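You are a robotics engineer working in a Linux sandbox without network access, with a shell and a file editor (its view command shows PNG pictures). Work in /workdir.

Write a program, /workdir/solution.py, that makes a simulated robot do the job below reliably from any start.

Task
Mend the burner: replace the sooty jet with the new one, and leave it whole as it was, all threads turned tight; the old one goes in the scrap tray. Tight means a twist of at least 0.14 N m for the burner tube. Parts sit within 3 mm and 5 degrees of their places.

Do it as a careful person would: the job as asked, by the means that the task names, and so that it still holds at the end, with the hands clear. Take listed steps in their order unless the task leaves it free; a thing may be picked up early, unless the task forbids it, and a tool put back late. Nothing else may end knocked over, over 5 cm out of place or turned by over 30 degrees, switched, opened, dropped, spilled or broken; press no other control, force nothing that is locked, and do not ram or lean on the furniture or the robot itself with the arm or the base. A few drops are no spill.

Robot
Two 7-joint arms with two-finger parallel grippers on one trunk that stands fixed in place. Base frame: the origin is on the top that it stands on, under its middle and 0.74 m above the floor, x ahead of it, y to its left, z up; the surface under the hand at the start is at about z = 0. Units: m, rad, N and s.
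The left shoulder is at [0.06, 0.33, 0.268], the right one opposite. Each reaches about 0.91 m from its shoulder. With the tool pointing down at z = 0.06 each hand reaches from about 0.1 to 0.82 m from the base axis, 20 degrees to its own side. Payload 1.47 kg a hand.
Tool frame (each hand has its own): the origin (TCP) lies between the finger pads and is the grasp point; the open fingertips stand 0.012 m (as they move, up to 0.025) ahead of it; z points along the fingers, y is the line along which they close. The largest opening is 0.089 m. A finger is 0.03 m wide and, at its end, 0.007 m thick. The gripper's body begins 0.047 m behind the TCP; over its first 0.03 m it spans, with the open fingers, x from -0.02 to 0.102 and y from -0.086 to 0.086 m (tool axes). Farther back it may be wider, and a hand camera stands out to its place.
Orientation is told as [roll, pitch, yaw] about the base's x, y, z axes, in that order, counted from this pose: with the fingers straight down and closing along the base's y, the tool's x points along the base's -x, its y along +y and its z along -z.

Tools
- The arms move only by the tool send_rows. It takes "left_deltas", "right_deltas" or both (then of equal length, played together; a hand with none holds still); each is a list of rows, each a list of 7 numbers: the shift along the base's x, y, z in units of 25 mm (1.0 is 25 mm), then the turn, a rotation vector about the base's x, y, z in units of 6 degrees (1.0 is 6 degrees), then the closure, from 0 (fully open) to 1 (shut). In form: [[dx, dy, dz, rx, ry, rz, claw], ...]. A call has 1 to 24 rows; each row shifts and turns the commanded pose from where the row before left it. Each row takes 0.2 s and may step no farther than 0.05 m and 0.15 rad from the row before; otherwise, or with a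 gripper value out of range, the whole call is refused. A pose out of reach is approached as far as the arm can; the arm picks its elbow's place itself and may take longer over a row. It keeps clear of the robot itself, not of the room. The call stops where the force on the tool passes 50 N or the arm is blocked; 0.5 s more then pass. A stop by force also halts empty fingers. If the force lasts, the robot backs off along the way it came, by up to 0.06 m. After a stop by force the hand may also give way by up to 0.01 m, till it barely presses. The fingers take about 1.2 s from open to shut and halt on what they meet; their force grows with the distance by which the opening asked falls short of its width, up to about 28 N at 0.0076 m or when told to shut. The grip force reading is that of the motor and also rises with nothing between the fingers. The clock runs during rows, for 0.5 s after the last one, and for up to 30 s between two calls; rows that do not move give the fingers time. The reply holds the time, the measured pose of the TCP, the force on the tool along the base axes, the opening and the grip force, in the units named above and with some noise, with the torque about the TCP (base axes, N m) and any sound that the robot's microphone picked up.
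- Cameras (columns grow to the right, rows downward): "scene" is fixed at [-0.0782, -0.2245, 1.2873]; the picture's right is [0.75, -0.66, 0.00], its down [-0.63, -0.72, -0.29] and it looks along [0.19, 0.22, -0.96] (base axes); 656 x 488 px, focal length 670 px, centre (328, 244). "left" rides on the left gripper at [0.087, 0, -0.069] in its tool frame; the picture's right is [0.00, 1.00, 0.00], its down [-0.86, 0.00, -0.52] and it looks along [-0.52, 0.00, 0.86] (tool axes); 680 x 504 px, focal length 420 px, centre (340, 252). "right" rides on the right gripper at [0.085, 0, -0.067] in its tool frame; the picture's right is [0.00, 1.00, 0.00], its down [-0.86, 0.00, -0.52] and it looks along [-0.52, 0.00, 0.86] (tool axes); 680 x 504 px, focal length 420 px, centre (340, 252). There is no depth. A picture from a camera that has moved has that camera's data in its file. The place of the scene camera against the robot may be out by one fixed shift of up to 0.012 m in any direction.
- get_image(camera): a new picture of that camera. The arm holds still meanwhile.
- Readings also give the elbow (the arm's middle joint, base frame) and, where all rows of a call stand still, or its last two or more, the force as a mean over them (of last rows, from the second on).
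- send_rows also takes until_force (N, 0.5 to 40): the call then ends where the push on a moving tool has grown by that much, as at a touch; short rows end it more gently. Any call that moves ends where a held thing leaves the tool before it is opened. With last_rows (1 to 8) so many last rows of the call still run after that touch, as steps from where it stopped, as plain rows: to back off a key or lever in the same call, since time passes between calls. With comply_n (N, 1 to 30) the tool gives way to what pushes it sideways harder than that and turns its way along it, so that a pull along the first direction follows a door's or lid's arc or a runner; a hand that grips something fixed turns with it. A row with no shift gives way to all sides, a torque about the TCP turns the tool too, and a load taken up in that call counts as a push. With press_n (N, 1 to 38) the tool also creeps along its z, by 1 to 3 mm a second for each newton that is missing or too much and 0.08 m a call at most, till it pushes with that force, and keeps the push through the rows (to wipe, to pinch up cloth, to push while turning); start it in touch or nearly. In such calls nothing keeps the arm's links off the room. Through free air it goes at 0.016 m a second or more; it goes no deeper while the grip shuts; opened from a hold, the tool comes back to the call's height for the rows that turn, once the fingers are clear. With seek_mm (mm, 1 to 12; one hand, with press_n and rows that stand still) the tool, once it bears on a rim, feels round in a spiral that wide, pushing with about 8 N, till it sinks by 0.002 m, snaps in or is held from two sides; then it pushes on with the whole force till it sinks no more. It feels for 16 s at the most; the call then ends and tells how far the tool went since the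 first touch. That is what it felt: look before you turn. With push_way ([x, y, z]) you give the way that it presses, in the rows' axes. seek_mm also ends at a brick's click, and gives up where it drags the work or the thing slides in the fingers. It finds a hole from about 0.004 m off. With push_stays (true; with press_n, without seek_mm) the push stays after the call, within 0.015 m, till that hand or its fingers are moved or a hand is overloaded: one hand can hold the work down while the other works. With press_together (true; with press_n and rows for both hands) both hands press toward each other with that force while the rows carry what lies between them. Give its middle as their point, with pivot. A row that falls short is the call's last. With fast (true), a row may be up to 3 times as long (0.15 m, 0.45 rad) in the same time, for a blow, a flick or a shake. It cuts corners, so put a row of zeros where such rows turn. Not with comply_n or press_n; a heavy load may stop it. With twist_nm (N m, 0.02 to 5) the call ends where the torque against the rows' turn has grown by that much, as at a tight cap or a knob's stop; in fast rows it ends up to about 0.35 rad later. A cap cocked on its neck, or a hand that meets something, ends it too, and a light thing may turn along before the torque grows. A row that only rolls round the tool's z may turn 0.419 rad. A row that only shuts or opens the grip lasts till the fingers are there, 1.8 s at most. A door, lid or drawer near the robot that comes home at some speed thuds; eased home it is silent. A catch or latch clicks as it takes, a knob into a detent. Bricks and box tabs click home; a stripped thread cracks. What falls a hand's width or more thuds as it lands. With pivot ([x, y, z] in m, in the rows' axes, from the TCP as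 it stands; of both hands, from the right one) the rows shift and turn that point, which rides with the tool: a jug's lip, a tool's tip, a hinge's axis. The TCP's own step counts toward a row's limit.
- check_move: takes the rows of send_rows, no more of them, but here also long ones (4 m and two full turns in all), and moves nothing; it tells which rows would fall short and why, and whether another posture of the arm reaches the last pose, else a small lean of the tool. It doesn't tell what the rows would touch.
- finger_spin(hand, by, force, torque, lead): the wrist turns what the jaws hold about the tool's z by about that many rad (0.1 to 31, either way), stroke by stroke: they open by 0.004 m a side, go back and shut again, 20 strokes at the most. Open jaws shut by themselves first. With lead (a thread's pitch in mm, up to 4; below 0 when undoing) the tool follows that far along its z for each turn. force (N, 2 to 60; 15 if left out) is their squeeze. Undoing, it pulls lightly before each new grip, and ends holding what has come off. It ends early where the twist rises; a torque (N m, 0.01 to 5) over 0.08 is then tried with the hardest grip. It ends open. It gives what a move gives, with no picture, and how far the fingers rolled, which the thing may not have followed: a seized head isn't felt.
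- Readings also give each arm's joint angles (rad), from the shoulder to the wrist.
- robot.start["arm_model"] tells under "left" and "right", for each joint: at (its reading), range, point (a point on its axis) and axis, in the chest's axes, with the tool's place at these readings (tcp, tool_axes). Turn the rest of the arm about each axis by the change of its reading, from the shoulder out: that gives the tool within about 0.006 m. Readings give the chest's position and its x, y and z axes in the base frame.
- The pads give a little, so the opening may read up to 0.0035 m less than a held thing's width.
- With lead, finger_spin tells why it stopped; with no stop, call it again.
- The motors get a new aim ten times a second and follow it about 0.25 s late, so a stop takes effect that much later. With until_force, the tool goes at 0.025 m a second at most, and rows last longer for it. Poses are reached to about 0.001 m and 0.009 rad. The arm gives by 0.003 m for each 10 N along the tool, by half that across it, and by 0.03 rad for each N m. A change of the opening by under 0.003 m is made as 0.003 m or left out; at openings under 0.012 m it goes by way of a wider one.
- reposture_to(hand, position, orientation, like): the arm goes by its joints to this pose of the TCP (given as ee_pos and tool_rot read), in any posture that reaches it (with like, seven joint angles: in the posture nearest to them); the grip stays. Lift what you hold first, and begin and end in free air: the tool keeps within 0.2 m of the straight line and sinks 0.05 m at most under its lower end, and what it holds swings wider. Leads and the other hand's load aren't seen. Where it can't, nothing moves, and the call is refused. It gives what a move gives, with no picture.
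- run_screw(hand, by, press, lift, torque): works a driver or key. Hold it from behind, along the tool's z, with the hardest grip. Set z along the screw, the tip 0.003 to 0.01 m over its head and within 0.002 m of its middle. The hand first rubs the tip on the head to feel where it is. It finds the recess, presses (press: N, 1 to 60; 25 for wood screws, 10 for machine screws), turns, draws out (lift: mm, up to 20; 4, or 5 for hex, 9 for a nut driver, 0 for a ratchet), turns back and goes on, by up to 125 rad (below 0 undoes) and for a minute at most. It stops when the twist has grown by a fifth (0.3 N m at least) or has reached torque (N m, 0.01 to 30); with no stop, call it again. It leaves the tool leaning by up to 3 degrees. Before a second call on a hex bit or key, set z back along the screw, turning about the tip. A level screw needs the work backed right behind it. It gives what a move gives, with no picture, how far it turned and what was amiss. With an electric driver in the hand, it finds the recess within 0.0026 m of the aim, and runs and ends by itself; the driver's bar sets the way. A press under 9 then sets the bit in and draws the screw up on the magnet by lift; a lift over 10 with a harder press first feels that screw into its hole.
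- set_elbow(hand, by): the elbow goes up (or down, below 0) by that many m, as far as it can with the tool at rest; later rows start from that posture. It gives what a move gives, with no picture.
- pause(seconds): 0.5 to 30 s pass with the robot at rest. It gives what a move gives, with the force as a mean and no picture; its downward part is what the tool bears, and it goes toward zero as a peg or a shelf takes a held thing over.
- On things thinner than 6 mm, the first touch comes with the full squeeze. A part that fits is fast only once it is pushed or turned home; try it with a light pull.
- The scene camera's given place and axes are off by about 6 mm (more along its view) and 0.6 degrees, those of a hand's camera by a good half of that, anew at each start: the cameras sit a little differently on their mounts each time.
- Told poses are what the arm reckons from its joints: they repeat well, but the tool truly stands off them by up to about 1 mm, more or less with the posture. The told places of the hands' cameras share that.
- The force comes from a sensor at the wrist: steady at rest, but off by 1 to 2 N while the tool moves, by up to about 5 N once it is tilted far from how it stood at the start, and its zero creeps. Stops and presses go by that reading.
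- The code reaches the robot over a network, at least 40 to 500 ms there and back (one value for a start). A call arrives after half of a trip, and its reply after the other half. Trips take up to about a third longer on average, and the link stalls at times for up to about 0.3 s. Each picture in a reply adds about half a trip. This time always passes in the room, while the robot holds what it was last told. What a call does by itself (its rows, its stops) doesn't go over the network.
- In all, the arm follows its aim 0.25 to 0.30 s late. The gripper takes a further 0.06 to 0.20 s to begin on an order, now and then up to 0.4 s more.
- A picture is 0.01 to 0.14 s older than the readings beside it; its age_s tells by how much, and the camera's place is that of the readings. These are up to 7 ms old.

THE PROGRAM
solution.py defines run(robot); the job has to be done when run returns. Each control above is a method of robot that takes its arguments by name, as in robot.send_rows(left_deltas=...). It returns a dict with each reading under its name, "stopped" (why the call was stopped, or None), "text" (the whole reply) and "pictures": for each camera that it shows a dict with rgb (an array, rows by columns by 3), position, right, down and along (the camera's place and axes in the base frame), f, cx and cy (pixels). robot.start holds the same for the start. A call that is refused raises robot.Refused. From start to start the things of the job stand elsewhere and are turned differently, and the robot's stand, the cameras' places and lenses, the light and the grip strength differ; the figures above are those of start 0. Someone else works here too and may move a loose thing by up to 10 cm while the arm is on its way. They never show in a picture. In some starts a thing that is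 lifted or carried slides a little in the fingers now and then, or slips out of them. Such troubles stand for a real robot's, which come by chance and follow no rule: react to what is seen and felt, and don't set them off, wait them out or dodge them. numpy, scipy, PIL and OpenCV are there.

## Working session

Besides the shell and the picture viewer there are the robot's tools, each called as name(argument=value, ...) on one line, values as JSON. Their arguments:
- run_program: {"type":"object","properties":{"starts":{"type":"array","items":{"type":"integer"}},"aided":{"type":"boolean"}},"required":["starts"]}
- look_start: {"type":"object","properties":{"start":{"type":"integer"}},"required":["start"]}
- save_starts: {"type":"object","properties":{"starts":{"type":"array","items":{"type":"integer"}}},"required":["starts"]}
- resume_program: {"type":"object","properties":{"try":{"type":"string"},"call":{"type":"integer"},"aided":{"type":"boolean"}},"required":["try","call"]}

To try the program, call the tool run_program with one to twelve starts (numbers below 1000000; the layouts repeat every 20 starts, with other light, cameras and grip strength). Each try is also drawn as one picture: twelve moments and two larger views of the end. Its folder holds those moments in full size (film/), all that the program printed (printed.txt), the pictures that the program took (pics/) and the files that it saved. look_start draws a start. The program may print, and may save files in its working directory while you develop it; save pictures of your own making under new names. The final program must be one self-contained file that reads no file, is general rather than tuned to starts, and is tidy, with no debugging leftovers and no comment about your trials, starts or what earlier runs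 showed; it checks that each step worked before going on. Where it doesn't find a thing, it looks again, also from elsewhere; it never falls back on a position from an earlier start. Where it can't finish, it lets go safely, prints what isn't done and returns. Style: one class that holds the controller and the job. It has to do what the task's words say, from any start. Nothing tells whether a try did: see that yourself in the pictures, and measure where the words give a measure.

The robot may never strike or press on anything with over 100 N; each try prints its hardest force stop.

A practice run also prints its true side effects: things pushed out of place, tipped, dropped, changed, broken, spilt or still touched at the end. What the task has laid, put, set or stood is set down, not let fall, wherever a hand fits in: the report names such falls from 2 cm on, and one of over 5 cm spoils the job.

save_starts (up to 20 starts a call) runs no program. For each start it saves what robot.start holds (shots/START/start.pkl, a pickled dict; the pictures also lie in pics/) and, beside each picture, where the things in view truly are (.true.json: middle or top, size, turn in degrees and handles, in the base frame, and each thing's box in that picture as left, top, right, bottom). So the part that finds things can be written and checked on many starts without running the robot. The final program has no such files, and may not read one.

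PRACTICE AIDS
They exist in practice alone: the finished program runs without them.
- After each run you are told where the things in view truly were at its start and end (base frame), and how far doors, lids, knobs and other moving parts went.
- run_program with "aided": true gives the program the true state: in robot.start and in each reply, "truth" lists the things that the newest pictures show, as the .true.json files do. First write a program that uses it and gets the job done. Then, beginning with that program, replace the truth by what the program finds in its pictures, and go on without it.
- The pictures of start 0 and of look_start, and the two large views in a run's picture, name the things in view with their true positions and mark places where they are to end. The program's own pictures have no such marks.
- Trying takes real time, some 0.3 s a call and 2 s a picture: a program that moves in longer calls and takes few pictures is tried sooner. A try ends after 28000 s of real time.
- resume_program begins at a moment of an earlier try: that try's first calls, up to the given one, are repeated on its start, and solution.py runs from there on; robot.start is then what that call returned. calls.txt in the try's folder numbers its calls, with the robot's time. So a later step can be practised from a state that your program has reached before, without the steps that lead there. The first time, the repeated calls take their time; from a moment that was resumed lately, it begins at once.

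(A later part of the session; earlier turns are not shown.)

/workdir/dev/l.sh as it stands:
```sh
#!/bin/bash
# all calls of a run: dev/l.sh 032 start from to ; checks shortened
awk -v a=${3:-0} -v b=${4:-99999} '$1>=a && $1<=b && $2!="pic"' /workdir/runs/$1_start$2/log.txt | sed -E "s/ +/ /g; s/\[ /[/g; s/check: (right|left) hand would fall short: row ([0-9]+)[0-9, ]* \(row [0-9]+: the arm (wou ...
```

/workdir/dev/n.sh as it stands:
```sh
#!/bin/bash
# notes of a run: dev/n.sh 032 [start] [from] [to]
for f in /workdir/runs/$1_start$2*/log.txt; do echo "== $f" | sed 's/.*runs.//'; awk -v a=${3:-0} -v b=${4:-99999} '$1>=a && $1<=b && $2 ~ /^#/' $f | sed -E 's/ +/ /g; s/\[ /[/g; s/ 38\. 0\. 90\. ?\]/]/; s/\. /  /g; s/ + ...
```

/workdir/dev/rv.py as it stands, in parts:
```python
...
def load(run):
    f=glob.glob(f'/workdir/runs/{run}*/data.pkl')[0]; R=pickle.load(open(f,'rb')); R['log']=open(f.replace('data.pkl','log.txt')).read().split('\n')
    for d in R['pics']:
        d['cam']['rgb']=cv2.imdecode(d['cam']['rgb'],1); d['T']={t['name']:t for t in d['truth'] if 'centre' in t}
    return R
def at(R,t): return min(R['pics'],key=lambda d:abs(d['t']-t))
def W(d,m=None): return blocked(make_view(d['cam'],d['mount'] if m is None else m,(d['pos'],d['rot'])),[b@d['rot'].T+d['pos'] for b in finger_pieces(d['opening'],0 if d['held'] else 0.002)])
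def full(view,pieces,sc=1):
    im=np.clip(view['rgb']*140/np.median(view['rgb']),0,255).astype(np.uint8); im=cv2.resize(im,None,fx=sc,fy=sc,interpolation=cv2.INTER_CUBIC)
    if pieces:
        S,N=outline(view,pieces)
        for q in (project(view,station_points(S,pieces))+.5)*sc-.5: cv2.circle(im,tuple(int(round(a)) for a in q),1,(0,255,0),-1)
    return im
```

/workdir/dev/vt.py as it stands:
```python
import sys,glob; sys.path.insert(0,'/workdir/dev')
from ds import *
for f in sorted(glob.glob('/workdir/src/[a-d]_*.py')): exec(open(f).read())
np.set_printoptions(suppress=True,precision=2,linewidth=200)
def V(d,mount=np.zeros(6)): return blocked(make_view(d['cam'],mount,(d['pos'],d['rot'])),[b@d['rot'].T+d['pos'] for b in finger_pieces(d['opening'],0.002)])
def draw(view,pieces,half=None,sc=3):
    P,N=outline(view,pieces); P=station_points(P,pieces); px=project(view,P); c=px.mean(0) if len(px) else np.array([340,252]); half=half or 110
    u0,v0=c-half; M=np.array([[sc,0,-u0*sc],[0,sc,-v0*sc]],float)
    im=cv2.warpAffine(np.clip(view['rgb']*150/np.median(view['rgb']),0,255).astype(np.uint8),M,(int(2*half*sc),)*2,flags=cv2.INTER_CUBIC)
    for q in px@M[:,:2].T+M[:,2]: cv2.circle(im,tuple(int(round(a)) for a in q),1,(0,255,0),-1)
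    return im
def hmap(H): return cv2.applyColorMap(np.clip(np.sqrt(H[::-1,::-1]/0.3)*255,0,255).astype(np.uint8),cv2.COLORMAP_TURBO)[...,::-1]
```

```bash
cd /workdir; W=200 dev/l.sh 064 177 195 520 | cut -c1-200 | grep -v "fast" | head -120; cat dev/rv.py | head -30
```

```text
 195.4 r n0 {seconds: 0.5} p=[283.4 42.3 157.8] r=[-0.3 0.3 11. ] F=[0.0, 0.5, -1.5] Tz=0.0 op=28.4 q=[34 -1 25 131 1 51 -133] el=562 
 195.4 # weight None None q=1.70 
 199.6 r n10 p=[149.4 69.1 98.5] r=[-0.1 0.3 -38.4] F=[0.0, 0.3, -1.1] Tz=0.0 op=28.4 q=[38 1 39 140 0 39 -64] el=561 
 200.8 r n1 p=[150.8 69.4 99.8] r=[-0.1 0.3 -39.2] F=[0.1, 0.5, -0.8] Tz=-0.01 op=28.4 q=[38 1 39 140 0 40 -64] el=561 
 204.0 r n11 {until_force: 2.5} p=[150.6 69.7 73.6] r=[0. 0.3 -39.2] F=[-0.2, 0.3, 0.4] Tz=-0.01 op=28.4 q=[38 5 39 141 -5 35 -60] el=556 touch r11
 205.6 r n1 p=[150.6 69.7 73.5] r=[-0.1 0.3 -39.2] F=[-0.3, 0.4, 0.1] Tz=-0.01 op=46.4 q=[38 5 39 141 -5 35 -60] el=556 
 206.9 r n2 p=[150.7 69.5 121.9] r=[0. 0. -39.2] F=[0.1, -0.1, 0.1] Tz=-0.02 op=46.4 q=[37 -3 40 138 3 44 -66] el=563 
 206.9 # confirm tube [150.4 69.6 40. 320.8 90. ] q=0.72 err [-0.6 0.6 0. ] y99 t0
 206.9 ## scrap_old_jet call 106
 214.0 r n24 p=[260.4 43.5 174.1] r=[0.2 -10.1 141.9] F=[-0.2, 0.3, -0.5] Tz=0.0 op=28.4 q=[24 -6 33 133 17 53 84] el=564 
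 216.0 r n5 p=[284.1 37.7 185.7] r=[0.1 -12.4 105. ] F=[-0.6, -0.3, 0.2] Tz=-0.03 op=28.4 q=[21 -11 33 137 22 47 115] el=564 
 217.2 r n1 p=[284.6 38.4 183.9] r=[0.1 -11.8 105.1] F=[-0.4, -0.1, 0.1] Tz=-0.02 op=28.4 q=[20 -11 34 136 21 47 115] el=564 
 222.6 l n16 p=[312.6 154.2 182. ] r=[-0.2 -42.2 -105. ] F=[0.0, -0.1, 0.1] Tz=0.02 op=88.8 q=[-10 -27 16 156 52 72 52] el=552 
 223.8 l n1 p=[314.5 155.4 182.1] r=[0.3 -41.9 -105.2] F=[-0.3, 0.3, 0.0] Tz=0.06 op=88.8 q=[-10 -27 16 156 52 71 52] el=552 
 225.4 l n3 p=[298.3 97.2 114. ] r=[0.3 -41.8 -105.3] F=[-0.4, 0.2, -0.2] Tz=0.08 op=88.8 q=[-2 -17 25 159 67 54 47] el=562 
 226.6 l n1 p=[298.6 96.2 115.3] r=[-0.1 -42.1 -104.9] F=[0.0, 0.1, 0.1] Tz=0.03 op=88.8 q=[-2 -17 25 159 67 55 47] el=562 
 226.6 # confirm burner [283.7 43.3 38. 0. 90. ] q=0.84 err [-0.3 -0.7 0. ] y-91 t0
 228.5 l n1 p=[294.1 79.9 97.1] r=[-0.1 -42.1 -104.9] F=[0.0, 0.0, 0.1] Tz=0.03 op=88.8 q=[0 -12 28 159 72 50 45] el=564 
 229.7 l n1 p=[293.9 80.1 96. ] r=[-0.1 -42.1 -104.9] F=[0.0, -0.1, 0.1] Tz=0.03 op=88.8 q=[0 -12 28 159 72 50 45] el=564 
 232.5 l n9 {until_force: 4} p=[285.4 51.7 62.6] r=[-0.1 -42.1 -105. ] F=[-0.1, -0.1, 0.2] Tz=0.04 op=88.8 q=[3 -2 32 157 81 41 39] el=563 
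 234.8 l n1 p=[286.3 51.8 63.1] r=[0.1 -42.1 -104.9] F=[0.6, 3.2, 6.2] Tz=-0.19 op=75.6 q=[3 -2 32 157 81 41 39] el=563 
 236.1 r n2 p=[284.3 38.4 144.4] r=[0.1 -11.8 105.1] F=[-0.5, 0.1, -0.2] Tz=-0.02 op=28.4 q=[20 -6 35 140 20 39 116] el=564 
 236.1 # confirm burner [283.7 43.1 38. 0. 90. ] q=0.77 err [-0.3 -0.9 0. ] y-91 t0
 238.1 r n1 p=[284.3 39.1 128.3] r=[0.1 -11.8 105.1] F=[-0.1, 0.5, 0.0] Tz=-0.01 op=28.4 q=[20 -4 35 140 19 36 116] el=563 
 239.3 r n1 p=[286. 37.7 128.4] r=[0. -11.8 104.6] F=[-0.2, 0.3, 0.0] Tz=-0.02 op=28.4 q=[20 -4 35 141 19 36 116] el=563 
 241.2 r n5 {until_force: 3.0} p=[285.5 37.6 103.7] r=[0.1 -11.8 104.6] F=[-0.1, 0.2, -0.1] Tz=-0.01 op=28.4 q=[20 0 36 142 17 31 117] el=561 
 243.1 r n1 p=[285.8 37.7 104. ] r=[0. -11.9 104.6] F=[0.8, 0.7, -0.1] Tz=0.01 op=13.2 q=[20 0 36 142 17 31 117] el=561 
 245.7 r n8 p=[285.8 37.7 135.3] r=[-0.1 -11.9 104.7] F=[-0.1, 0.2, 0.0] Tz=-0.02 op=12.0 q=[20 -5 35 140 20 37 116] el=564 heard: pop
 246.8 r n1 p=[284.7 37.3 133.9] r=[-0.1 -11.9 105.2] F=[-0.5, 0.0, 0.1] Tz=-0.01 op=12.0 q=[20 -5 35 140 20 37 115] el=564 
 248.4 l n1 p=[284.7 51.6 62.5] r=[0. -42.2 -105.1] F=[-0.1, 0.0, -0.2] Tz=0.02 op=88.4 q=[3 -2 32 157 81 41 38] el=563 
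 250.1 l n3 p=[305.5 128.5 149.8] r=[0.2 -42.2 -105.1] F=[-0.1, 0.0, 0.0] Tz=0.03 op=88.4 q=[-6 -24 19 158 58 64 50] el=556 
 254.9 l n18 p=[250.8 580.7 330. ] r=[-0.1 0. -126.8] F=[-0.2, 0.1, -0.2] Tz=0.0 op=88.4 q=[-21 -36 -23 129 -13 85 15] el=534 
 254.9 # confirm burner [282.4 42.6 38. 0. 90. ] q=0.75 err [-0.6 -0.4 0. ] y-91 t0
 258.6 r n6 p=[215.3 203.3 80.8] r=[-0.1 -0.1 119.9] F=[0.0, 0.7, 0.5] Tz=-0.02 op=12.0 q=[45 31 33 107 -21 49 148] el=498 
 259.7 r n1 p=[214.6 203.8 82.9] r=[-0.1 -0.2 119.9] F=[-0.2, 0.5, -0.3] Tz=-0.01 op=12.0 q=[45 30 33 106 -21 49 148] el=498 
 259.7 # confirm tray [213. 203.9 9. 0.2 90. ] q=0.51 err [-2. -1.1 0. ] y-90 t0
 261.7 r n1 p=[212.7 203.6 62.8] r=[0.1 -0.2 120. ] F=[-0.4, 0.4, -0.2] Tz=-0.02 op=12.0 q=[46 32 32 107 -23 47 149] el=491 
 262.9 r n1 p=[214. 203. 61.3] r=[0.1 0.4 120. ] F=[0.0, 0.8, 0.1] Tz=-0.01 op=12.0 q=[46 33 31 107 -23 47 149] el=490 
 265.6 r n9 {until_force: 2.5} p=[213.7 203. 43.3] r=[0.1 0.4 120. ] F=[0.0, 0.6, 0.8] Tz=-0.02 op=12.0 q=[47 35 30 107 -24 45 150] el=483 touch r9
 267.1 r n1 p=[213.6 202.9 43.2] r=[0.1 0.4 120. ] F=[-0.2, 0.5, 0.4] Tz=-0.01 op=28.1 q=[47 35 30 107 -24 45 150] el=483 
 268.5 r n2 p=[213.8 202.3 103.2] r=[-0.1 0.2 120. ] F=[-0.5, 0.5, -0.1] Tz=-0.02 op=28.1 q=[45 28 33 106 -19 52 147] el=506 
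 268.5 # in tray old jet [203.5 223.9 9. 124. 0. ] q=0.87 err [-1.5 0.9 -1. ] y-133 t90
 268.5 ## fit_new_jet call 142
 276.0 r n24 p=[228.6 -77.7 145.2] r=[0. -11. -90.4] F=[-0.1, 0.9, 0.2] Tz=-0.01 op=44.8 q=[29 -21 30 149 5 59 -36] el=557 
 278.8 r n9 p=[230. -162. 65.2] r=[-0.5 -15.4 -38.3] F=[0.3, 0.1, 0.5] Tz=-0.04 op=44.8 q=[37 -29 22 174 -8 35 -78] el=548 
 280.0 r n1 p=[228.5 -161. 65.2] r=[0.1 -14.7 -38.5] F=[0.0, -0.4, 0.1] Tz=0.0 op=44.8 q=[38 -29 21 174 -8 35 -79] el=547 
 280.0 # confirm new jet [230. -159.5 6. 231.4 0. ] q=0.67 err [1. -0.5 0. ] y-23 t90
 281.9 r n1 p=[229.2 -161. 51.1] r=[0.1 -14.7 -38.5] F=[-0.4, -0.3, 0.5] Tz=-0.01 op=44.8 q=[35 -25 23 175 -10 30 -76] el=554 
 283.9 r n5 {until_force: 3.0} p=[229.5 -160.3 27.4] r=[0.1 -14.7 -38.5] F=[-0.4, -0.1, 0.5] Tz=-0.02 op=44.8 q=[28 -18 28 175 -17 23 -71] el=561 
 285.7 r n1 p=[229.7 -160.1 28.1] r=[0.1 -14.7 -38.5] F=[-0.5, -0.5, 2.9] Tz=-0.03 op=30.0 q=[29 -18 28 175 -17 23 -71] el=561 
 295.9 r n24 p=[283.7 -112.9 149.7] r=[0.2 -6.3 172. ] F=[-0.1, 0.2, 0.0] Tz=-0.01 op=30.0 q=[7 -26 34 150 21 58 33] el=551 
 300.6 r n18 p=[323.7 -76.9 52.1] r=[0.3 0.1 59.9] F=[-0.3, 0.1, -0.4] Tz=0.0 op=30.0 q=[-49 -13 96 149 25 32 145] el=553 
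 301.8 r n1 p=[323.1 -74.9 52.1] r=[0.3 0.2 60. ] F=[0.3, -0.1, -0.4] Tz=0.0 op=30.0 q=[-49 -13 96 149 25 32 146] el=552 
 304.9 r n11 {until_force: 2.5} p=[323. -75.1 27.8] r=[0.3 0.2 59.9] F=[-0.2, 0.1, 1.1] Tz=-0.02 op=30.0 q=[-64 -17 112 149 33 29 140] el=543 touch r11
 306.4 r n1 p=[322.9 -75. 27.8] r=[0.3 0.2 60. ] F=[-0.5, 0.4, 0.3] Tz=-0.02 op=44.8 q=[-64 -17 112 149 33 29 140] el=543 
 307.8 r n1 p=[323. -74.8 65.4] r=[-0.5 0.1 60. ] F=[-0.5, 0.0, 0.1] Tz=-0.01 op=44.8 q=[-39 -16 86 149 27 35 145] el=551 
 307.8 # confirm new jet [318.4 -81.2 6. -29.4 0. ] q=0.71 err [-0.6 0.8 0. ] y76 t90
 315.3 r n24 p=[324.8 -80.6 195.8] r=[-0.3 24.4 -153.9] F=[-0.7, -2.3, 0.1] Tz=0.09 op=28.1 q=[26 -36 22 162 10 30 13] el=533 
 320.5 r n21 p=[326.1 -85.7 67. ] r=[-0.6 45.3 -29.8] F=[0.4, 2.2, -1.4] Tz=0.21 op=28.1 q=[143 -34 -119 131 8 59 -129] el=497 
 320.5 # confirm new jet [325.4 -73.4 6. -28.9 0. ] q=0.02 err [52.4 -28.4 0. ] y79 t90
 320.5 #! the new jet is not where it was
 324.4 r n10 p=[300.2 -220.6 330.1] r=[-0.4 20.1 -30.3] F=[-0.1, 1.2, -0.2] Tz=0.06 op=28.1 q=[69 -43 -39 128 -7 96 -110] el=509 
 349.6 # peaks new jet [265. -40.] 0.46; [220. -85.] 0.12;
 354.1 r n10 p=[292.6 -24.3 116.9] r=[0. 10. -149.7] F=[-0.5, -0.2, 0.4] Tz=-0.01 op=28.1 q=[86 -13 -34 152 -21 32 40] el=563 
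 359.2 r n12 p=[280.7 -67.8 116.5] r=[-0.1 9.7 120.3] F=[-0.1, 0.0, 0.3] Tz=-0.03 op=28.1 q=[74 -12 -20 148 -17 48 127] el=565 
 359.2 # find new jet [266.6 -40.9 6. 330.4 0. ] q=0.85 err [-1.4 0.1 0. ] y78 t90
 363.8 r n6 p=[274.7 -45.7 63.8] r=[0. -0.1 150.4] F=[-0.8, 0.8, 0.2] Tz=-0.01 op=28.1 q=[79 -3 -26 152 -3 31 85] el=563 
 363.8 # confirm new jet [266.4 -40.5 6. 332.2 0. ] q=0.66 err [-1.6 0.5 0. ] y78 t90
 365.8 r n1 p=[275.2 -44.6 50.3] r=[0. -0.1 152.3] F=[-0.3, 0.4, 0.2] Tz=-0.01 op=28.1 q=[79 -1 -26 152 0 28 81] el=561 
 367.9 r n5 {until_force: 3.0} p=[275.1 -44.4 33.3] r=[0. -0.1 152.2] F=[-0.5, 0.5, 0.6] Tz=0.0 op=28.1 q=[79 3 -25 152 3 25 78] el=558 touch r5
 367.9 #! the fingers met something on the way down to the new jet
 371.7 r n13 p=[459.9 189.8 330.2] r=[-0.1 19.9 -159.8] F=[-0.9, -1.6, -0.2] Tz=0.06 op=28.1 q=[72 24 -21 76 -2 65 34] el=515 
 396.6 # peaks new jet [265. -40.] 0.46; [220. -85.] 0.13;
 402.1 r n11 p=[238. -25.8 117.4] r=[0. 9.9 -30.1] F=[-0.4, 1.1, 0.1] Tz=0.02 op=28.1 q=[75 -12 -21 150 8 43 -101] el=565 
 403.3 r n1 p=[237.3 -23.5 117.6] r=[0.1 9.9 -30.1] F=[-0.2, 0.9, -0.1] Tz=0.03 op=28.1 q=[75 -12 -20 149 8 43 -100] el=565 
 409.8 r n20 p=[297.5 -39.6 116.5] r=[0.1 10. -179.9] F=[-0.6, -0.5, 0.4] Tz=0.01 op=28.1 q=[41 -12 12 151 -10 35 62] el=565 
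 411.0 r n1 p=[296.7 -39.8 117.9] r=[0. 10.1 -179.8] F=[-0.6, -0.3, 0.3] Tz=-0.01 op=28.1 q=[42 -12 12 151 -10 35 62] el=565 
 411.0 # find new jet [267.6 -40.8 6. 332.1 0. ] q=0.80 err [-0.4 0.2 0. ] y78 t90
 414.9 r n6 p=[276.9 -45.9 65.7] r=[0. -15. 152.1] F=[-0.1, 1.0, -0.5] Tz=0.02 op=28.1 q=[41 0 6 148 23 39 56] el=561 
 414.9 # confirm new jet [266.4 -40.8 6. 332.2 0. ] q=0.68 err [-1.6 0.2 0. ] y78 t90
 417.0 r n1 p=[275.5 -45.2 51.8] r=[0. -15. 152.1] F=[-0.4, 1.2, 0.0] Tz=0.02 op=28.1 q=[41 2 6 148 24 37 54] el=559 
 419.2 r n5 {until_force: 3.0} p=[275.6 -45.4 33.4] r=[0. -14.9 152.1] F=[0.2, 1.1, 0.5] Tz=0.04 op=28.1 q=[41 5 6 148 26 33 53] el=555 touch r5
 419.2 #! the fingers met something on the way down to the new jet
 423.0 r n14 p=[460. 189.1 330.5] r=[-0.1 20. -159.8] F=[-0.8, -1.1, 0.4] Tz=0.04 op=28.1 q=[47 23 13 76 -19 66 43] el=517 
 447.5 # peaks new jet [265. -40.] 0.45; [220. -90.] 0.13; [190. -85.] 0.11;
 452.7 r n10 p=[236.8 -24.2 116.6] r=[-0.1 10.2 -30.1] F=[-0.3, 0.3, -0.2] Tz=0.01 op=28.1 q=[42 -11 13 149 18 45 -108] el=565 
 458.2 r n12 p=[280. -12.2 116.2] r=[-0.1 10.1 -120.1] F=[-0.6, -0.5, 0.1] Tz=-0.02 op=28.1 q=[28 -12 28 152 14 29 -15] el=564 
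 459.4 r n1 p=[280.1 -13.2 117.3] r=[-0.2 10.1 -120.1] F=[-0.5, -0.2, -0.1] Tz=-0.01 op=28.1 q=[28 -13 28 152 14 30 -15] el=564 
 459.4 # find new jet [267.5 -41. 6. 330.8 0. ] q=0.77 err [-0.5 -0. 0. ] y78 t90
 462.7 r n3 p=[266.8 -40.9 64.5] r=[0.2 0.1 -119.5] F=[0.2, 0.4, 0.4] Tz=-0.01 op=44.8 q=[25 -4 30 152 3 31 -8] el=563 
 462.7 # confirm new jet [267.4 -41.2 6. 332. 0. ] q=0.70 err [-0.6 -0.2 0. ] y78 t90
 464.7 r n1 p=[266.6 -41.8 50.2] r=[0.2 0.1 -118.1] F=[-0.4, 0.2, 0.4] Tz=-0.01 op=44.8 q=[24 -1 30 153 1 28 -8] el=562 
 465.9 r n1 p=[267.4 -41.4 50.3] r=[0.2 0.1 -118.2] F=[0.0, 0.1, 0.3] Tz=-0.01 op=44.8 q=[24 -1 30 153 1 28 -8] el=562 
 467.9 r n5 {until_force: 3.0} p=[267.6 -41.1 26.2] r=[0.2 0.1 -118.2] F=[-0.3, 0.1, 0.2] Tz=0.0 op=44.8 q=[24 5 29 153 -6 23 -3] el=556 
 469.7 r n1 p=[267.5 -41.3 26. ] r=[0.2 0.1 -118.2] F=[-0.4, 0.1, 0.5] Tz=0.0 op=30.0 q=[24 5 29 153 -6 23 -3] el=556 
 479.7 r n24 p=[340.9 -99.8 60.9] r=[0. -0.2 90.1] F=[-0.4, 0.4, -0.1] Tz=0.0 op=30.0 q=[3 -2 37 151 3 31 127] el=562 
 480.9 r n1 p=[340.8 -100.1 50.6] r=[0. -0.2 90.2] F=[-0.1, 0.0, -0.2] Tz=-0.01 op=30.0 q=[2 0 37 151 0 28 129] el=561 
 484.1 r n11 {until_force: 2.5} p=[340.9 -99.9 25.9] r=[0. -0.2 90.2] F=[-0.7, 0.4, 0.7] Tz=0.0 op=30.0 q=[3 6 35 151 -8 24 135] el=555 touch r11
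 485.7 r n1 p=[340.9 -99.9 25.9] r=[0. -0.2 90.2] F=[-0.6, 0.4, 0.2] Tz=-0.01 op=44.8 q=[3 6 35 151 -8 24 135] el=555 
 486.9 r n1 p=[340.8 -100.5 63.6] r=[-0.1 -0.2 90.2] F=[0.0, -0.2, 0.6] Tz=0.0 op=44.8 q=[2 -3 37 151 3 31 127] el=563 
 486.9 # confirm new jet [340.2 -100.7 6. -179.2 0. ] q=0.66 err [-0.8 0.3 0. ] y-74 t90
 492.1 r n14 p=[331.5 -101.4 66.3] r=[-0.4 44.9 -179.5] F=[-1.0, -3.7, 0.3] Tz=0.37 op=28.1 q=[7 -9 45 162 -101 28 147] el=563 
 493.3 r n1 p=[331. -100.4 67.6] r=[0.3 45.1 -179.2] F=[-0.9, -3.8, 0.0] Tz=0.37 op=28.1 q=[7 -9 45 162 -99 29 146] el=563 
 493.3 # confirm new jet [340.7 -101.3 6. -179.3 0. ] q=0.73 err [-0.3 -0.3 0. ] y-74 t90
 495.3 r n1 p=[331.5 -100.7 54.5] r=[0.2 45.1 -179.2] F=[-0.5, -3.4, 0.0] Tz=0.34 op=28.1 q=[7 -4 46 161 -103 32 150] el=563 
 496.4 r n1 p=[332. -102.6 52.9] r=[0.3 45.1 -179.2] F=[-1.1, -3.7, 0.2] Tz=0.36 op=28.1 q=[7 -4 46 161 -104 33 150] el=563 
 498.4 r n5 {until_force: 3.0} p=[332.1 -102.1 28.8] r=[0.2 45.1 -179.2] F=[-1.3, -3.8, 0.0] Tz=0.37 op=28.1 q=[7 5 46 160 -110 40 155] el=557 
 500.2 r n1 p=[332.1 -102.2 29. ] r=[0.2 45.1 -179.2] F=[-1.1, -3.6, 0.3] Tz=0.37 op=13.6 q=[7 5 46 160 -110 40 155] el=557 
 505.7 r n19 p=[294.5 22.3 115.1] r=[0.3 -44.8 119.8] F=[-0.9, 0.3, -1.4] Tz=-0.06 op=13.6 q=[29 2 10 142 64 50 49] el=559 
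 505.7 # grip new jet [282.9 42.3 106.9 120. 90.1] q=0.41 err [-0.1 0.3 0.9] y-61 t1 BEFORE err [0. 0.2 0.4] y-61 t1
 505.7 # confirm burner [282.1 42.7 38. 0. 90. ] q=0.48 err [-0.9 -0.3 0. ] y-91 t0
 507.7 r n1 p=[294.2 22.3 115.2] r=[0.3 -44.7 119.9] F=[-0.8, 0.3, -1.3] Tz=-0.05 op=13.6 q=[29 2 10 142 64 50 49] el=559 
 509.3 r n3 p=[288.1 18.3 103.2] r=[0.3 -44.7 119.8] F=[-0.7, 0.0, -1.4] Tz=-0.05 op=13.6 q=[29 3 10 144 66 49 47] el=558 
 510.5 r n1 p=[289.3 19.8 105. ] r=[-0.4 -44.6 120.4] F=[-0.9, -0.1, -1.2] Tz=-0.07 op=13.6 q=[29 3 10 143 66 49 47] el=558 
 512.4 r n8 {until_force: 3.0} p=[288.9 19.6 100.1] r=[-0.4 -44.6 120.3] F=[-0.5, 0.2, -0.6] Tz=-0.05 op=13.6 q=[30 3 10 144 67 48 46] el=557 touch r5
 514.8 r n7 {press_n: 3, comply_n: 2} p=[289. 19.6 100. ] r=[-0.4 -44.9 120.4] F=[-2.0, -1.2, 4.2] Tz=0.01 op=13.6 q=[29 4 10 143 67 48 45] el=557 
 516.8 r n5 {press_n: 1, comply_n: 2} p=[289.1 19.6 100. ] r=[-0.4 -44.8 120.4] F=[-1.3, -0.5, 1.6] Tz=-0.03 op=13.6 q=[29 4 10 143 67 48 46] el=557 
 516.8 # depth None None q=10.82 
 518.3 r n3 p=[293.5 22.7 102.6] r=[0.4 -44.3 119.8] F=[-0.9, 0.3, -1.6] Tz=-0.07 op=13.6 q=[29 4 10 142 65 48 47] el=557 
 519.5 r n1 p=[293.5 22.4 104.5] r=[0.3 -44.8 119.8] F=[-0.5, 0.2, -1.3] Tz=-0.02 op=13.6 q=[29 4 10 142 66 49 47] el=557 
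from vt import *
import glob,re
TN = {"shield": "wind shield", "tube": "burner tube", "old jet": "sooty jet", "new jet": "new jet", "burner": "bench burner", "tray": "scrap tray"}
def load(run):
    f=glob.glob(f'/workdir/runs/{run}*/data.pkl')[0]; R=pickle.load(open(f,'rb')); R['log']=open(f.replace('data.pkl','log.txt')).read().split('\n')
    for d in R['pics']:
        d['cam']['rgb']=cv2.imdecode(d['cam']['rgb'],1); d['T']={t['name']:t for t in d['truth'] if 'centre' in t}
    return R
def at(R,t): return min(R['pics'],key=lambda d:abs(d['t']-t))
def W(d,m=None): return blocked(make_view(d['cam'],d['mount'] if m is None else m,(d['pos'],d['rot'])),[b@d['rot'].T+d['pos'] for b in finger_pieces(d['opening'],0 if d['held'] else 0.002)])
def full(view,pieces,sc=1):
    im=np.clip(view['rgb']*140/np.median(view['rgb']),0,255).astype(np.uint8); im=cv2.resize(im,None,fx=sc,fy=sc,interpolation=cv2.INTER_CUBIC)
    if pieces:
        S,N=outline(view,pieces)
        for q in (project(view,station_points(S,pieces))+.5)*sc-.5: cv2.circle(im,tuple(int(round(a)) for a in q),1,(0,255,0),-1)
    return im
```

```bash
cd /workdir; W=150 dev/n.sh 064 177 0 200 | tail -22; cd dev; cat > q.py <<'E'
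from rv import *
R=load('064_start177')
ims=[]
for t in (320.5,363.8,414.9):
    d=at(R,t); ims.append(full(W(d),None)); print({k:np.round(v*[1e3,1e3,1e3,1,1]) for k,v in d['parts'].items()}, {k:v['centre'] for k,v in d['T'].items()})
cv2.imwrite('a.png',cv2.cvtColor(np.hstack(ims),cv2.COLOR_RGB2BGR))
E
python q.py
```

```text
064_start177/log.txt
 0.0 ## survey call 0
 30.8 # peaks burner [280 50.] 0.36; [500 340.] 0.31; [435 35.] 0.24; [410 35.] 0.24;
 30.8 # survey burner [284.7 44.9] q=0.78 err [-0.3 -0.1 0 ] y-90 t0
 45.0 # calibrated burner [284.7 44.6] q=0.73 err [-0.3 -0.4 0 ] y-90 t0
 45.0 # peaks tray [225 210.] 0.54; [220 165.] 0.40;
 45.0 # likely tray [215 204 9 -0 90.] 0.65; [215 183 9 0 90.] 0.19;
 45.0 # peaks new jet [230 -160.] 0.59; [340 -345.] 0.14; [340 -385.] 0.14; [220 -90.] 0.13;
 45.0 ## look_at_new_jet call 26
 66.6 # find new jet [229 -159.6 6 231.3 0 ] q=0.78 err [0 -0.6 0 ] y-23 t90
 66.6 ## take_off_shield call 34
 72.9 # confirm burner [284.5 45.3] q=0.80 err [-0.5 0.3 0 ] y-90 t0
 93.8 # confirm shield [180.5 10.5 51 360 90 ] q=0.65 err [-0.5 0.5 0 ] y-90 t0
 93.8 ## take_off_tube call 49
 105.6 # confirm burner [284.1 44.4] q=0.84 err [-0.9 -0.6 0 ] y-90 t0
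 126.4 # confirm burner [284.2 44.4] q=0.81 err [-0.8 -0.6 0 ] y-90 t0
 144.0 # confirm burner [283.9 43.5] q=0.82 err [-1.1 -0.5 0 ] y-91 t0
 161.4 # confirm burner [283.8 43.5] q=0.81 err [-1.2 -0.5 0 ] y-91 t0
 177.8 # confirm burner [283.7 43.5] q=0.83 err [-0.3 -0.5 0 ] y-91 t0
 192.2 # weight None None q=1.80 
 195.4 # weight None None q=1.70 
{'burner': array([282.,  43.,  38.,   0.,  90.]), 'tray': array([213., 204.,   9.,   0.,  90.]), 'new jet': array([318., -81.,   6., -29.,   0.]), 'shield': array([181.,  10.,  51.,  30.,  90.]), 'tube': array([150.,  70.,  40., 321.,  90.]), 'old jet': array([204., 224.,   9., 124.,   0.])} {'wind shield': [0.181, 0.01, 0.051], 'new jet': [0.273, -0.045, 0.006], 'burner tube': [0.151, 0.069, 0.04], 'bench burner': [0.283, 0.043, 0.038], 'small gas can': [0.265, -0.235, 0.07], 'thumbtack': [0.195, -0.395, 0.016], 'burner leaflet': [0.497, 0.166, 0.133], 'scrap tray': [0.215, 0.205, 0.009], 'refill leaflet': [0.564, -0.445, 0.133]}
{'burner': array([282.,  43.,  38.,   0.,  90.]), 'tray': array([213., 204.,   9.,   0.,  90.]), 'shield': array([181.,  10.,  51.,  30.,  90.]), 'tube': array([150.,  70.,  40., 321.,  90.]), 'old jet': array([204., 224.,   9., 124.,   0.]), 'new jet': array([267., -41.,   6., 330.,   0.])} {'wind shield': [0.181, 0.01, 0.051], 'new jet': [0.268, -0.041, 0.006], 'burner tube': [0.151, 0.069, 0.04], 'bench burner': [0.283, 0.043, 0.038], 'small gas can': [0.265, -0.235, 0.07], 'scrap tray': [0.215, 0.205, 0.009], 'thumbtack': [0.195, -0.395, 0.016], 'burner leaflet': [0.497, 0.166, 0.133]}
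{'burner': array([282.,  43.,  38.,   0.,  90.]), 'tray': array([213., 204.,   9.,   0.,  90.]), 'shield': array([181.,  10.,  51.,  30.,  90.]), 'tube': array([150.,  70.,  40., 321.,  90.]), 'old jet': array([204., 224.,   9., 124.,   0.]), 'new jet': array([268., -41.,   6., 332.,   0.])} {'wind shield': [0.181, 0.01, 0.051], 'new jet': [0.268, -0.041, 0.006], 'burner tube': [0.151, 0.069, 0.04], 'bench burner': [0.283, 0.043, 0.038], 'small gas can': [0.265, -0.235, 0.07], 'scrap tray': [0.215, 0.205, 0.009], 'thumbtack': [0.195, -0.395, 0.016], 'burner leaflet': [0.497, 0.166, 0.133]}
```

View /workdir/dev/a.png

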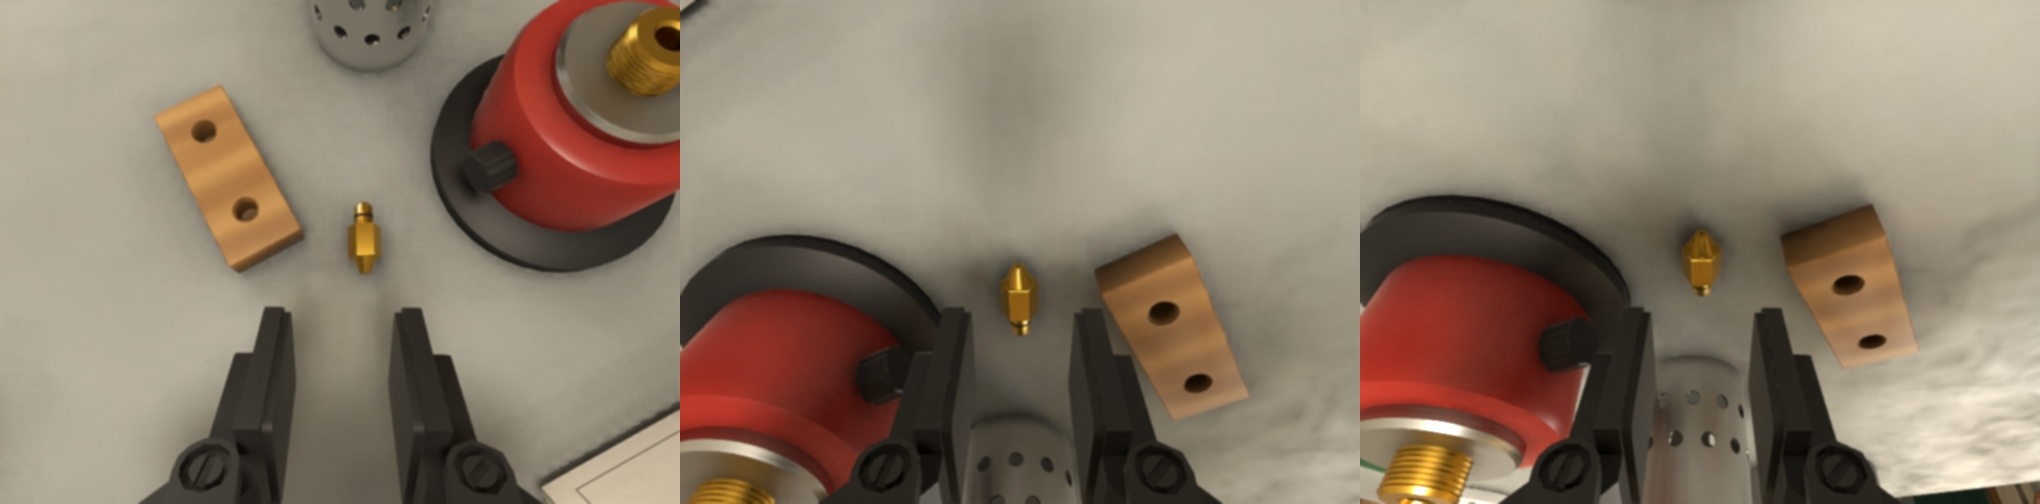

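```bash
cd /workdir; W=210 dev/l.sh 064 173 240 262 ; echo; W=210 dev/l.sh 064 173 338 385; echo; W=210 dev/l.sh 064 173 445 470 | cut -c1-250; echo; W=210 dev/l.sh 064 169 200 260 | grep " l n\| xl"
```

```text
 240.7 r n1 p=[470.1 -19.2 121.7] r=[-0.3 -0.3 -3.3] F=[-0.2, 0.1, -0.1] Tz=-0.01 op=46.4 q=[3 19 36 115 -15 50 -129] el=531 
 240.7 # confirm tube [469.5 -19.4 40. 356.7 90. ] q=0.82 err [-0.5 0.6 0. ] y-45 t0
 240.7 ## scrap_old_jet call 165
 246.9 r n24 p=[341.9 67.2 310.9] r=[-0.2 -6.5 -135.5] F=[-0.5, 0.2, -0.2] Tz=0.0 op=28.5 q=[20 9 38 94 -4 86 13] el=551 
 251.5 r n19 p=[235.2 138.8 183.5] r=[0. -12.2 114.8] F=[-0.4, 0.0, 0.4] Tz=-0.03 op=28.5 q=[29 4 38 123 9 45 126] el=557 
 252.3 r n1 p=[237. 140. 185.3] r=[-0.1 -12.3 114.8] F=[-0.4, 0.1, 0.3] Tz=-0.03 op=28.5 q=[29 4 38 123 9 46 126] el=557 
 256.6 l n16 p=[243.3 260. 182.2] r=[-0.3 -42.5 -94.7] F=[-0.3, 0.0, 0.5] Tz=0.01 op=89.0 q=[-32 -48 7 168 39 89 45] el=502 
 257.4 l n1 p=[245.1 260. 181.6] r=[-0.1 -41.7 -94.7] F=[-0.3, 0.2, 0.5] Tz=0.01 op=89.0 q=[-32 -49 7 168 39 88 46] el=501 
 258.6 l n3 p=[239.5 199.8 114.9] r=[-0.3 -41.7 -94.7] F=[0.0, 0.3, 0.2] Tz=-0.01 op=89.0 q=[-23 -47 22 177 59 74 45] el=505 
 258.6 # confirm burner [234.9 144.5 38. 0. 90. ] q=0.84 err [0.9 0.5 0. ] y-89 t0
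 259.7 l n1 p=[240.1 199. 113.9] r=[-0.1 -41.7 -94.7] F=[0.1, 0.3, 0.4] Tz=-0.02 op=89.0 q=[-22 -46 22 177 60 74 45] el=506 left  row 1 (row 1: the arm would meet the robots body; 0.024 m and 0.0 rad)
 259.7 #! the left hand did not get where it was sent
 260.6 l n1 p=[240.1 199. 113.9] r=[-0.1 -41.7 -94.7] F=[-0.1, 0.4, 0.4] Tz=0.0 op=89.0 q=[-22 -46 22 177 60 74 45] el=505 
 261.6 l n2 p=[243.1 231. 149.3] r=[0. -41.7 -94.7] F=[-0.2, -0.3, -0.4] Tz=-0.01 op=89.0 q=[-29 -50 14 173 48 83 45] el=497 

 339.0 l n2 p=[241.7 231.9 150.6] r=[0.1 -42.4 -95. ] F=[-0.3, 0.0, 0.4] Tz=0.02 op=89.0 q=[-30 -49 14 173 47 83 45] el=498 
 343.2 l n17 p=[249.9 580.1 330.2] r=[-0.2 -0.2 -126.9] F=[-0.2, 0.5, 0.3] Tz=-0.01 op=89.0 q=[-32 -34 -15 129 -9 84 10] el=540 
 348.8 r n24 p=[204.4 45.1 278.6] r=[-0.3 0. -111.1] F=[-0.4, 0.1, -0.1] Tz=-0.01 op=28.5 q=[34 -17 31 124 9 72 -8] el=561 
 354.5 r n24 p=[234.3 139.8 237.4] r=[0.1 -12. 90.1] F=[-0.4, -0.1, 0.4] Tz=-0.02 op=28.5 q=[23 -3 44 121 9 50 153] el=563 
 355.6 r n2 p=[234. 140.7 183.8] r=[0.1 -12. 90.1] F=[-0.6, 0.3, 0.5] Tz=-0.03 op=28.5 q=[24 2 45 126 4 41 155] el=559 
 356.4 r n1 p=[235.3 138.5 183.8] r=[0.1 -12. 90.1] F=[-0.5, 0.4, 0.3] Tz=-0.03 op=28.5 q=[23 2 45 126 5 41 155] el=560 
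 360.6 l n15 p=[265.5 256.1 182.3] r=[-0.2 -42.3 -104.9] F=[-0.3, 0.5, 0.4] Tz=0.03 op=89.0 q=[-29 -36 10 160 38 86 39] el=536 
 361.4 l n1 p=[264.2 255.4 181.2] r=[-0.2 -42.1 -104.9] F=[-0.2, 0.4, 0.4] Tz=0.02 op=89.0 q=[-29 -36 10 160 38 86 39] el=535 
 362.8 l n3 p=[248.2 197.9 114.5] r=[-0.2 -41.9 -104.6] F=[-0.4, 0.5, 0.1] Tz=0.04 op=89.0 q=[-20 -34 20 171 54 71 39] el=539 
 362.8 # confirm burner [234.9 144.5 38. 0. 90. ] q=0.82 err [0.9 0.5 0. ] y-89 t0
 363.9 l n1 p=[243.8 181.2 95.5] r=[-0.2 -41.9 -104.7] F=[-0.3, 0.4, 0.4] Tz=0.04 op=89.0 q=[-16 -31 23 172 60 66 37] el=545 
 364.7 l n1 p=[246. 180.9 96.8] r=[-0.1 -41.9 -105.2] F=[-0.4, 0.3, 0.2] Tz=0.04 op=89.0 q=[-17 -30 23 172 59 66 37] el=546 
 367.4 l n10 {until_force: 4} p=[237.9 152.2 63.5] r=[-0.2 -41.9 -105.1] F=[-0.3, 0.5, 0.5] Tz=0.04 op=89.0 q=[-11 -21 29 172 72 56 33] el=558 
 369.2 l n1 p=[237.4 152.3 63.2] r=[-0.4 -41.7 -105. ] F=[-1.0, 1.8, 0.0] Tz=-0.06 op=76.2 q=[-11 -21 29 172 71 56 33] el=558 
 370.0 r n1 p=[234.7 138.6 144.2] r=[0.1 -11.9 90.1] F=[-0.4, 0.3, 0.2] Tz=-0.01 op=28.5 q=[25 7 44 129 -1 35 158] el=554 
 370.0 # confirm burner [236.3 144.2 38. 0. 90. ] q=0.76 err [0.3 0.2 0. ] y-89 t0
 371.1 r n1 p=[236.5 139. 128.7] r=[0. -12.1 90.2] F=[-0.3, 0.2, 0.3] Tz=-0.02 op=28.5 q=[22 10 46 130 -5 32 161] el=550 
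 372.7 r n5 {until_force: 3.0} p=[236.8 138.2 104.4] r=[0.1 -12. 90.1] F=[0.0, 0.2, 0.2] Tz=-0.01 op=28.5 q=[25 14 43 131 -9 28 164] el=544 
 374.2 r n1 p=[236.4 138.4 104.3] r=[0.2 -12. 89.6] F=[-1.9, 0.6, 0.1] Tz=-0.02 op=13.4 q=[25 14 43 131 -9 28 164] el=544 
 376.4 r n8 p=[237. 138.3 134.7] r=[0.1 -12. 89.6] F=[0.0, 0.0, -0.1] Tz=-0.01 op=13.4 q=[23 9 46 130 -3 33 160] el=552 heard: pop
 377.3 r n1 p=[236.5 139.3 134.4] r=[0.1 -12. 90.1] F=[-0.2, 0.1, -0.5] Tz=-0.01 op=13.4 q=[23 9 46 129 -3 33 160] el=551 
 378.9 l n1 p=[237.8 152.3 63.2] r=[-0.3 -41.7 -105.1] F=[-0.2, 0.5, 0.3] Tz=0.02 op=88.3 q=[-11 -21 29 172 71 56 33] el=558 
 380.2 l n3 p=[258.2 226.6 150.2] r=[0.8 -41.9 -105.5] F=[-0.4, 0.6, 0.1] Tz=0.04 op=88.3 q=[-23 -37 13 166 45 79 40] el=534 
 384.4 l n16 p=[248.9 581. 330. ] r=[0.6 -0.4 -127. ] F=[-0.5, 0.1, -0.2] Tz=0.0 op=88.3 q=[-29 -34 -18 129 -9 84 10] el=539 
 384.4 # confirm burner [236.4 144.4 38. 0. 90. ] q=0.77 err [0.4 0.4 0. ] y-89 t0

 446.6 r n7 {press_n: 13, comply_n: 2} p=[211.6 142.2 95.2] r=[-0.3 -46.1 0. ] F=[0.2, -1.5, 11.0] Tz=0.02 op=12.2 q=[63 22 29 122 -68 64 -44] el=523 
 448.2 r n5 {press_n: 1, comply_n: 2} p=[211.6 141.9 95.4] r=[-0.1 -45.7 0.2] F=[0.5, 0.8, 2.4] Tz=0.1 op=12.2 q=[62 21 29 122 -68 63 -44] el=524 
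 448.2 # depth None None q=6.92 
 449.5 r n1 p=[212.3 141.2 94.3] r=[-0.1 -45.7 0.2] F=[0.3, -0.4, -0.6] Tz=0.04 op=28.2 q=[62 22 29 123 -68 63 -44] el=524 
 450.7 r n2 p=[211.6 141.1 134.3] r=[-0.1 -45.7 0.2] F=[0.5, -0.3, -0.4] Tz=0.02 op=28.2 q=[61 16 30 123 -63 65 -50] el=537 
 450.7 xright r1 other arm; 0.013 m and 0.419 rad
 451.9 r n7 p=[213. 142.1 134.9] r=[-0.1 -43.4 -0.3] F=[0.5, -0.2, -0.9] Tz=0.02 op=28.2 q=[60 16 30 122 -61 63 -52] el=538 right  row 1 (row 1: the arm would meet the other arm; 0.002 m and 0.07 rad)
 451.9 #! the right hand did not get where it was sent
 454.6 r n9 p=[271.5 -110.1 349.9] r=[0.2 -43.3 -26. ] F=[0.2, 0.0, -0.7] Tz=-0.02 op=28.2 q=[54 -38 18 138 -32 83 -81] el=530 
 456.8 r n0 {hand: right, position: (0.33, -0.36, 0.33), like: [-0.1, -0.5, 0.0, 2.25, 0.0, 1.45, 0.0], orientation: [0, 0, -3.141592653589793]} p=[330. -360.2 330.1] r=[-0.1 0.1 179.8] F=[-0.1, 0.2, -0.3] Tz=-
 460.4 r n14 {fast: True} p=[206. 45.3 277.6] r=[0.1 -0.2 -111. ] F=[0.0, -0.2, 0.1] Tz=-0.01 op=28.2 q=[21 -20 42 123 14 72 -12] el=557 
 464.7 r n16 p=[236.6 144. 149.5] r=[-0.1 0. -20.5] F=[0.1, -0.1, -0.1] Tz=-0.01 op=28.2 q=[30 16 42 116 -13 54 -81] el=540 
 464.7 # confirm burner [235.5 142. 38. 0. 90. ] q=0.77 err [-0.5 -0. 0. ] y-89 t0
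 464.7 # seat new jet [235.5 142. 87.7 0. 90. ] q=0.56 err [-0.5 -0. 0.7] y149 t1
 465.7 r n1 p=[236. 140.9 135.2] r=[-0.1 -0.1 -20.5] F=[-0.7, 0.0, -0.3] Tz=0.0 op=28.2 q=[30 17 42 117 -14 51 -80] el=538 
 466.6 r n1 p=[235.2 142. 136.2] r=[0.2 0.3 -20.6] F=[-0.4, 0.0, -0.1] Tz=-0.01 op=28.2 q=[30 16 42 117 -14 51 -80] el=538 
 468.2 r n5 {until_force: 3.0} p=[234.8 142.7 112. ] r=[0.2 0.3 -20.5] F=[-0.2, -0.1, -0.2] Tz=0.0 op=28.2 q=[31 19 41 118 -16 48 -78] el=532 
 469.7 r n1 p=[234.8 142.6 112. ] r=[0.2 0.3 -20.5] F=[-0.1, -0.3, -0.2] Tz=0.01 op=13.4 q=[31 19 41 118 -16 48 -78] el=532 

 203.1 l n1 p=[238.4 149.2 63.7] r=[0.2 -41.8 -105.4] F=[-0.2, 0.7, -0.2] Tz=0.05 op=88.8 q=[-13 -22 32 172 73 57 33] el=557 
 204.4 l n3 p=[258.9 223.1 149.8] r=[0. -41.6 -104.9] F=[-0.2, 0.6, -0.4] Tz=0.06 op=88.8 q=[-25 -37 16 166 46 79 40] el=533 
 208.3 l n15 p=[249.8 579.9 329.8] r=[0.1 -0.2 -126.7] F=[0.3, 0.0, 0.0] Tz=0.0 op=88.8 q=[-32 -34 -15 129 -8 83 9] el=540 
```

```bash
cd /workdir; cd dev; cat > q.py <<'E'
from rv import *
import sys
R=load(sys.argv[1]); last=None
for d in R['pics']:
    t=d['T'].get(sys.argv[2])
    if t and t['centre']!=last: print(d['t'],t['centre'],t['yaw']); last=t['centre']
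    if t: seen=d['t']
E
cp q.py moved.py; python moved.py 064_start162 'burner leaflet'; cd ..; grep -c . runs/064_start162/log.txt; W=170 dev/n.sh 064 179 | grep -B3 -A6 "#!"
```

```text
9.1 [0.487, 0.201, 0.133] -95.0
217.9 [0.49, 0.2, 0.133] -94.0
233.0 [0.501, 0.197, 0.133] -92.0
325
 51.9 # find new jet [330 -111.8 6 119.6 0 ] q=1.04 err [-1 0.2 0 ] y-135 t90
 51.9 ## take_off_shield call 34
 57.8 # confirm burner [284.8 44.8] q=0.92 err [-0.2 -0.2 0 ] y-90 t0
 67.9 #! the shield slipped out of the fingers
 72.7 # seat shield [284.3 44.3 109.8 0 90 ] q=0.73 err [0.3 -0.7 0.8] y-89 t0
 75.8 # confirm burner [284.9 44.6] q=0.86 err [-0.1 -0.4 0 ] y-90 t0
 94.2 # confirm shield [180 10.6 51 145.1 90 ] q=0.55 err [-0 -0.4 0 ] y-64 t0
 94.2 ## take_off_tube call 65
 98.2 # confirm burner [284.6 44.4] q=0.84 err [-0.4 -0.6 0 ] y-90 t0
 115.1 # confirm burner [284.6 44.4] q=0.83 err [-0.4 -0.6 0 ] y-90 t0
--
 208.2 # confirm burner [284 44.5] q=0.75 err [-0 -0.5 0 ] y-89 t0
 222.6 # confirm burner [283.5 44.4] q=0.77 err [-0.5 -0.6 0 ] y-89 t0
 226.8 # confirm tray [215.5 204.1 9 -1 90 ] q=0.36 err [0.5 -0.9 0 ] y-90 t0
 226.8 #! the tray is not where it was
 229.5 #! the old jet slipped out of the fingers
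 251.0 # likely old jet [-30 -274 6 0 0.] 0.00; [14 -8 6 100 0.] 0.19; [675 7 15 0 90.] 0.19; [262 150 6 97 0.] 0.64; [152 20 6 240 0.] 0.22; [241 16 6 305 0.] 0.10; [182
 266.0 # find old jet [261.5 149.3 6 91.8 0 ] q=0.39 err [-0.5 -0.7 0 ] y-149 t90
 289.6 # peaks tray [220 205.] 0.60;
 289.6 # likely tray [214 204 9 -0 90.] 0.62;
 303.4 # find tray [214.1 205.3 9 0.9 90 ] q=0.60 err [0.1 0.3 0 ] y-91 t0
 307.4 # confirm old jet [262 149.6 6 97.4 0 ] q=0.72 err [-0 -0.4 0 ] y-149 t90
```

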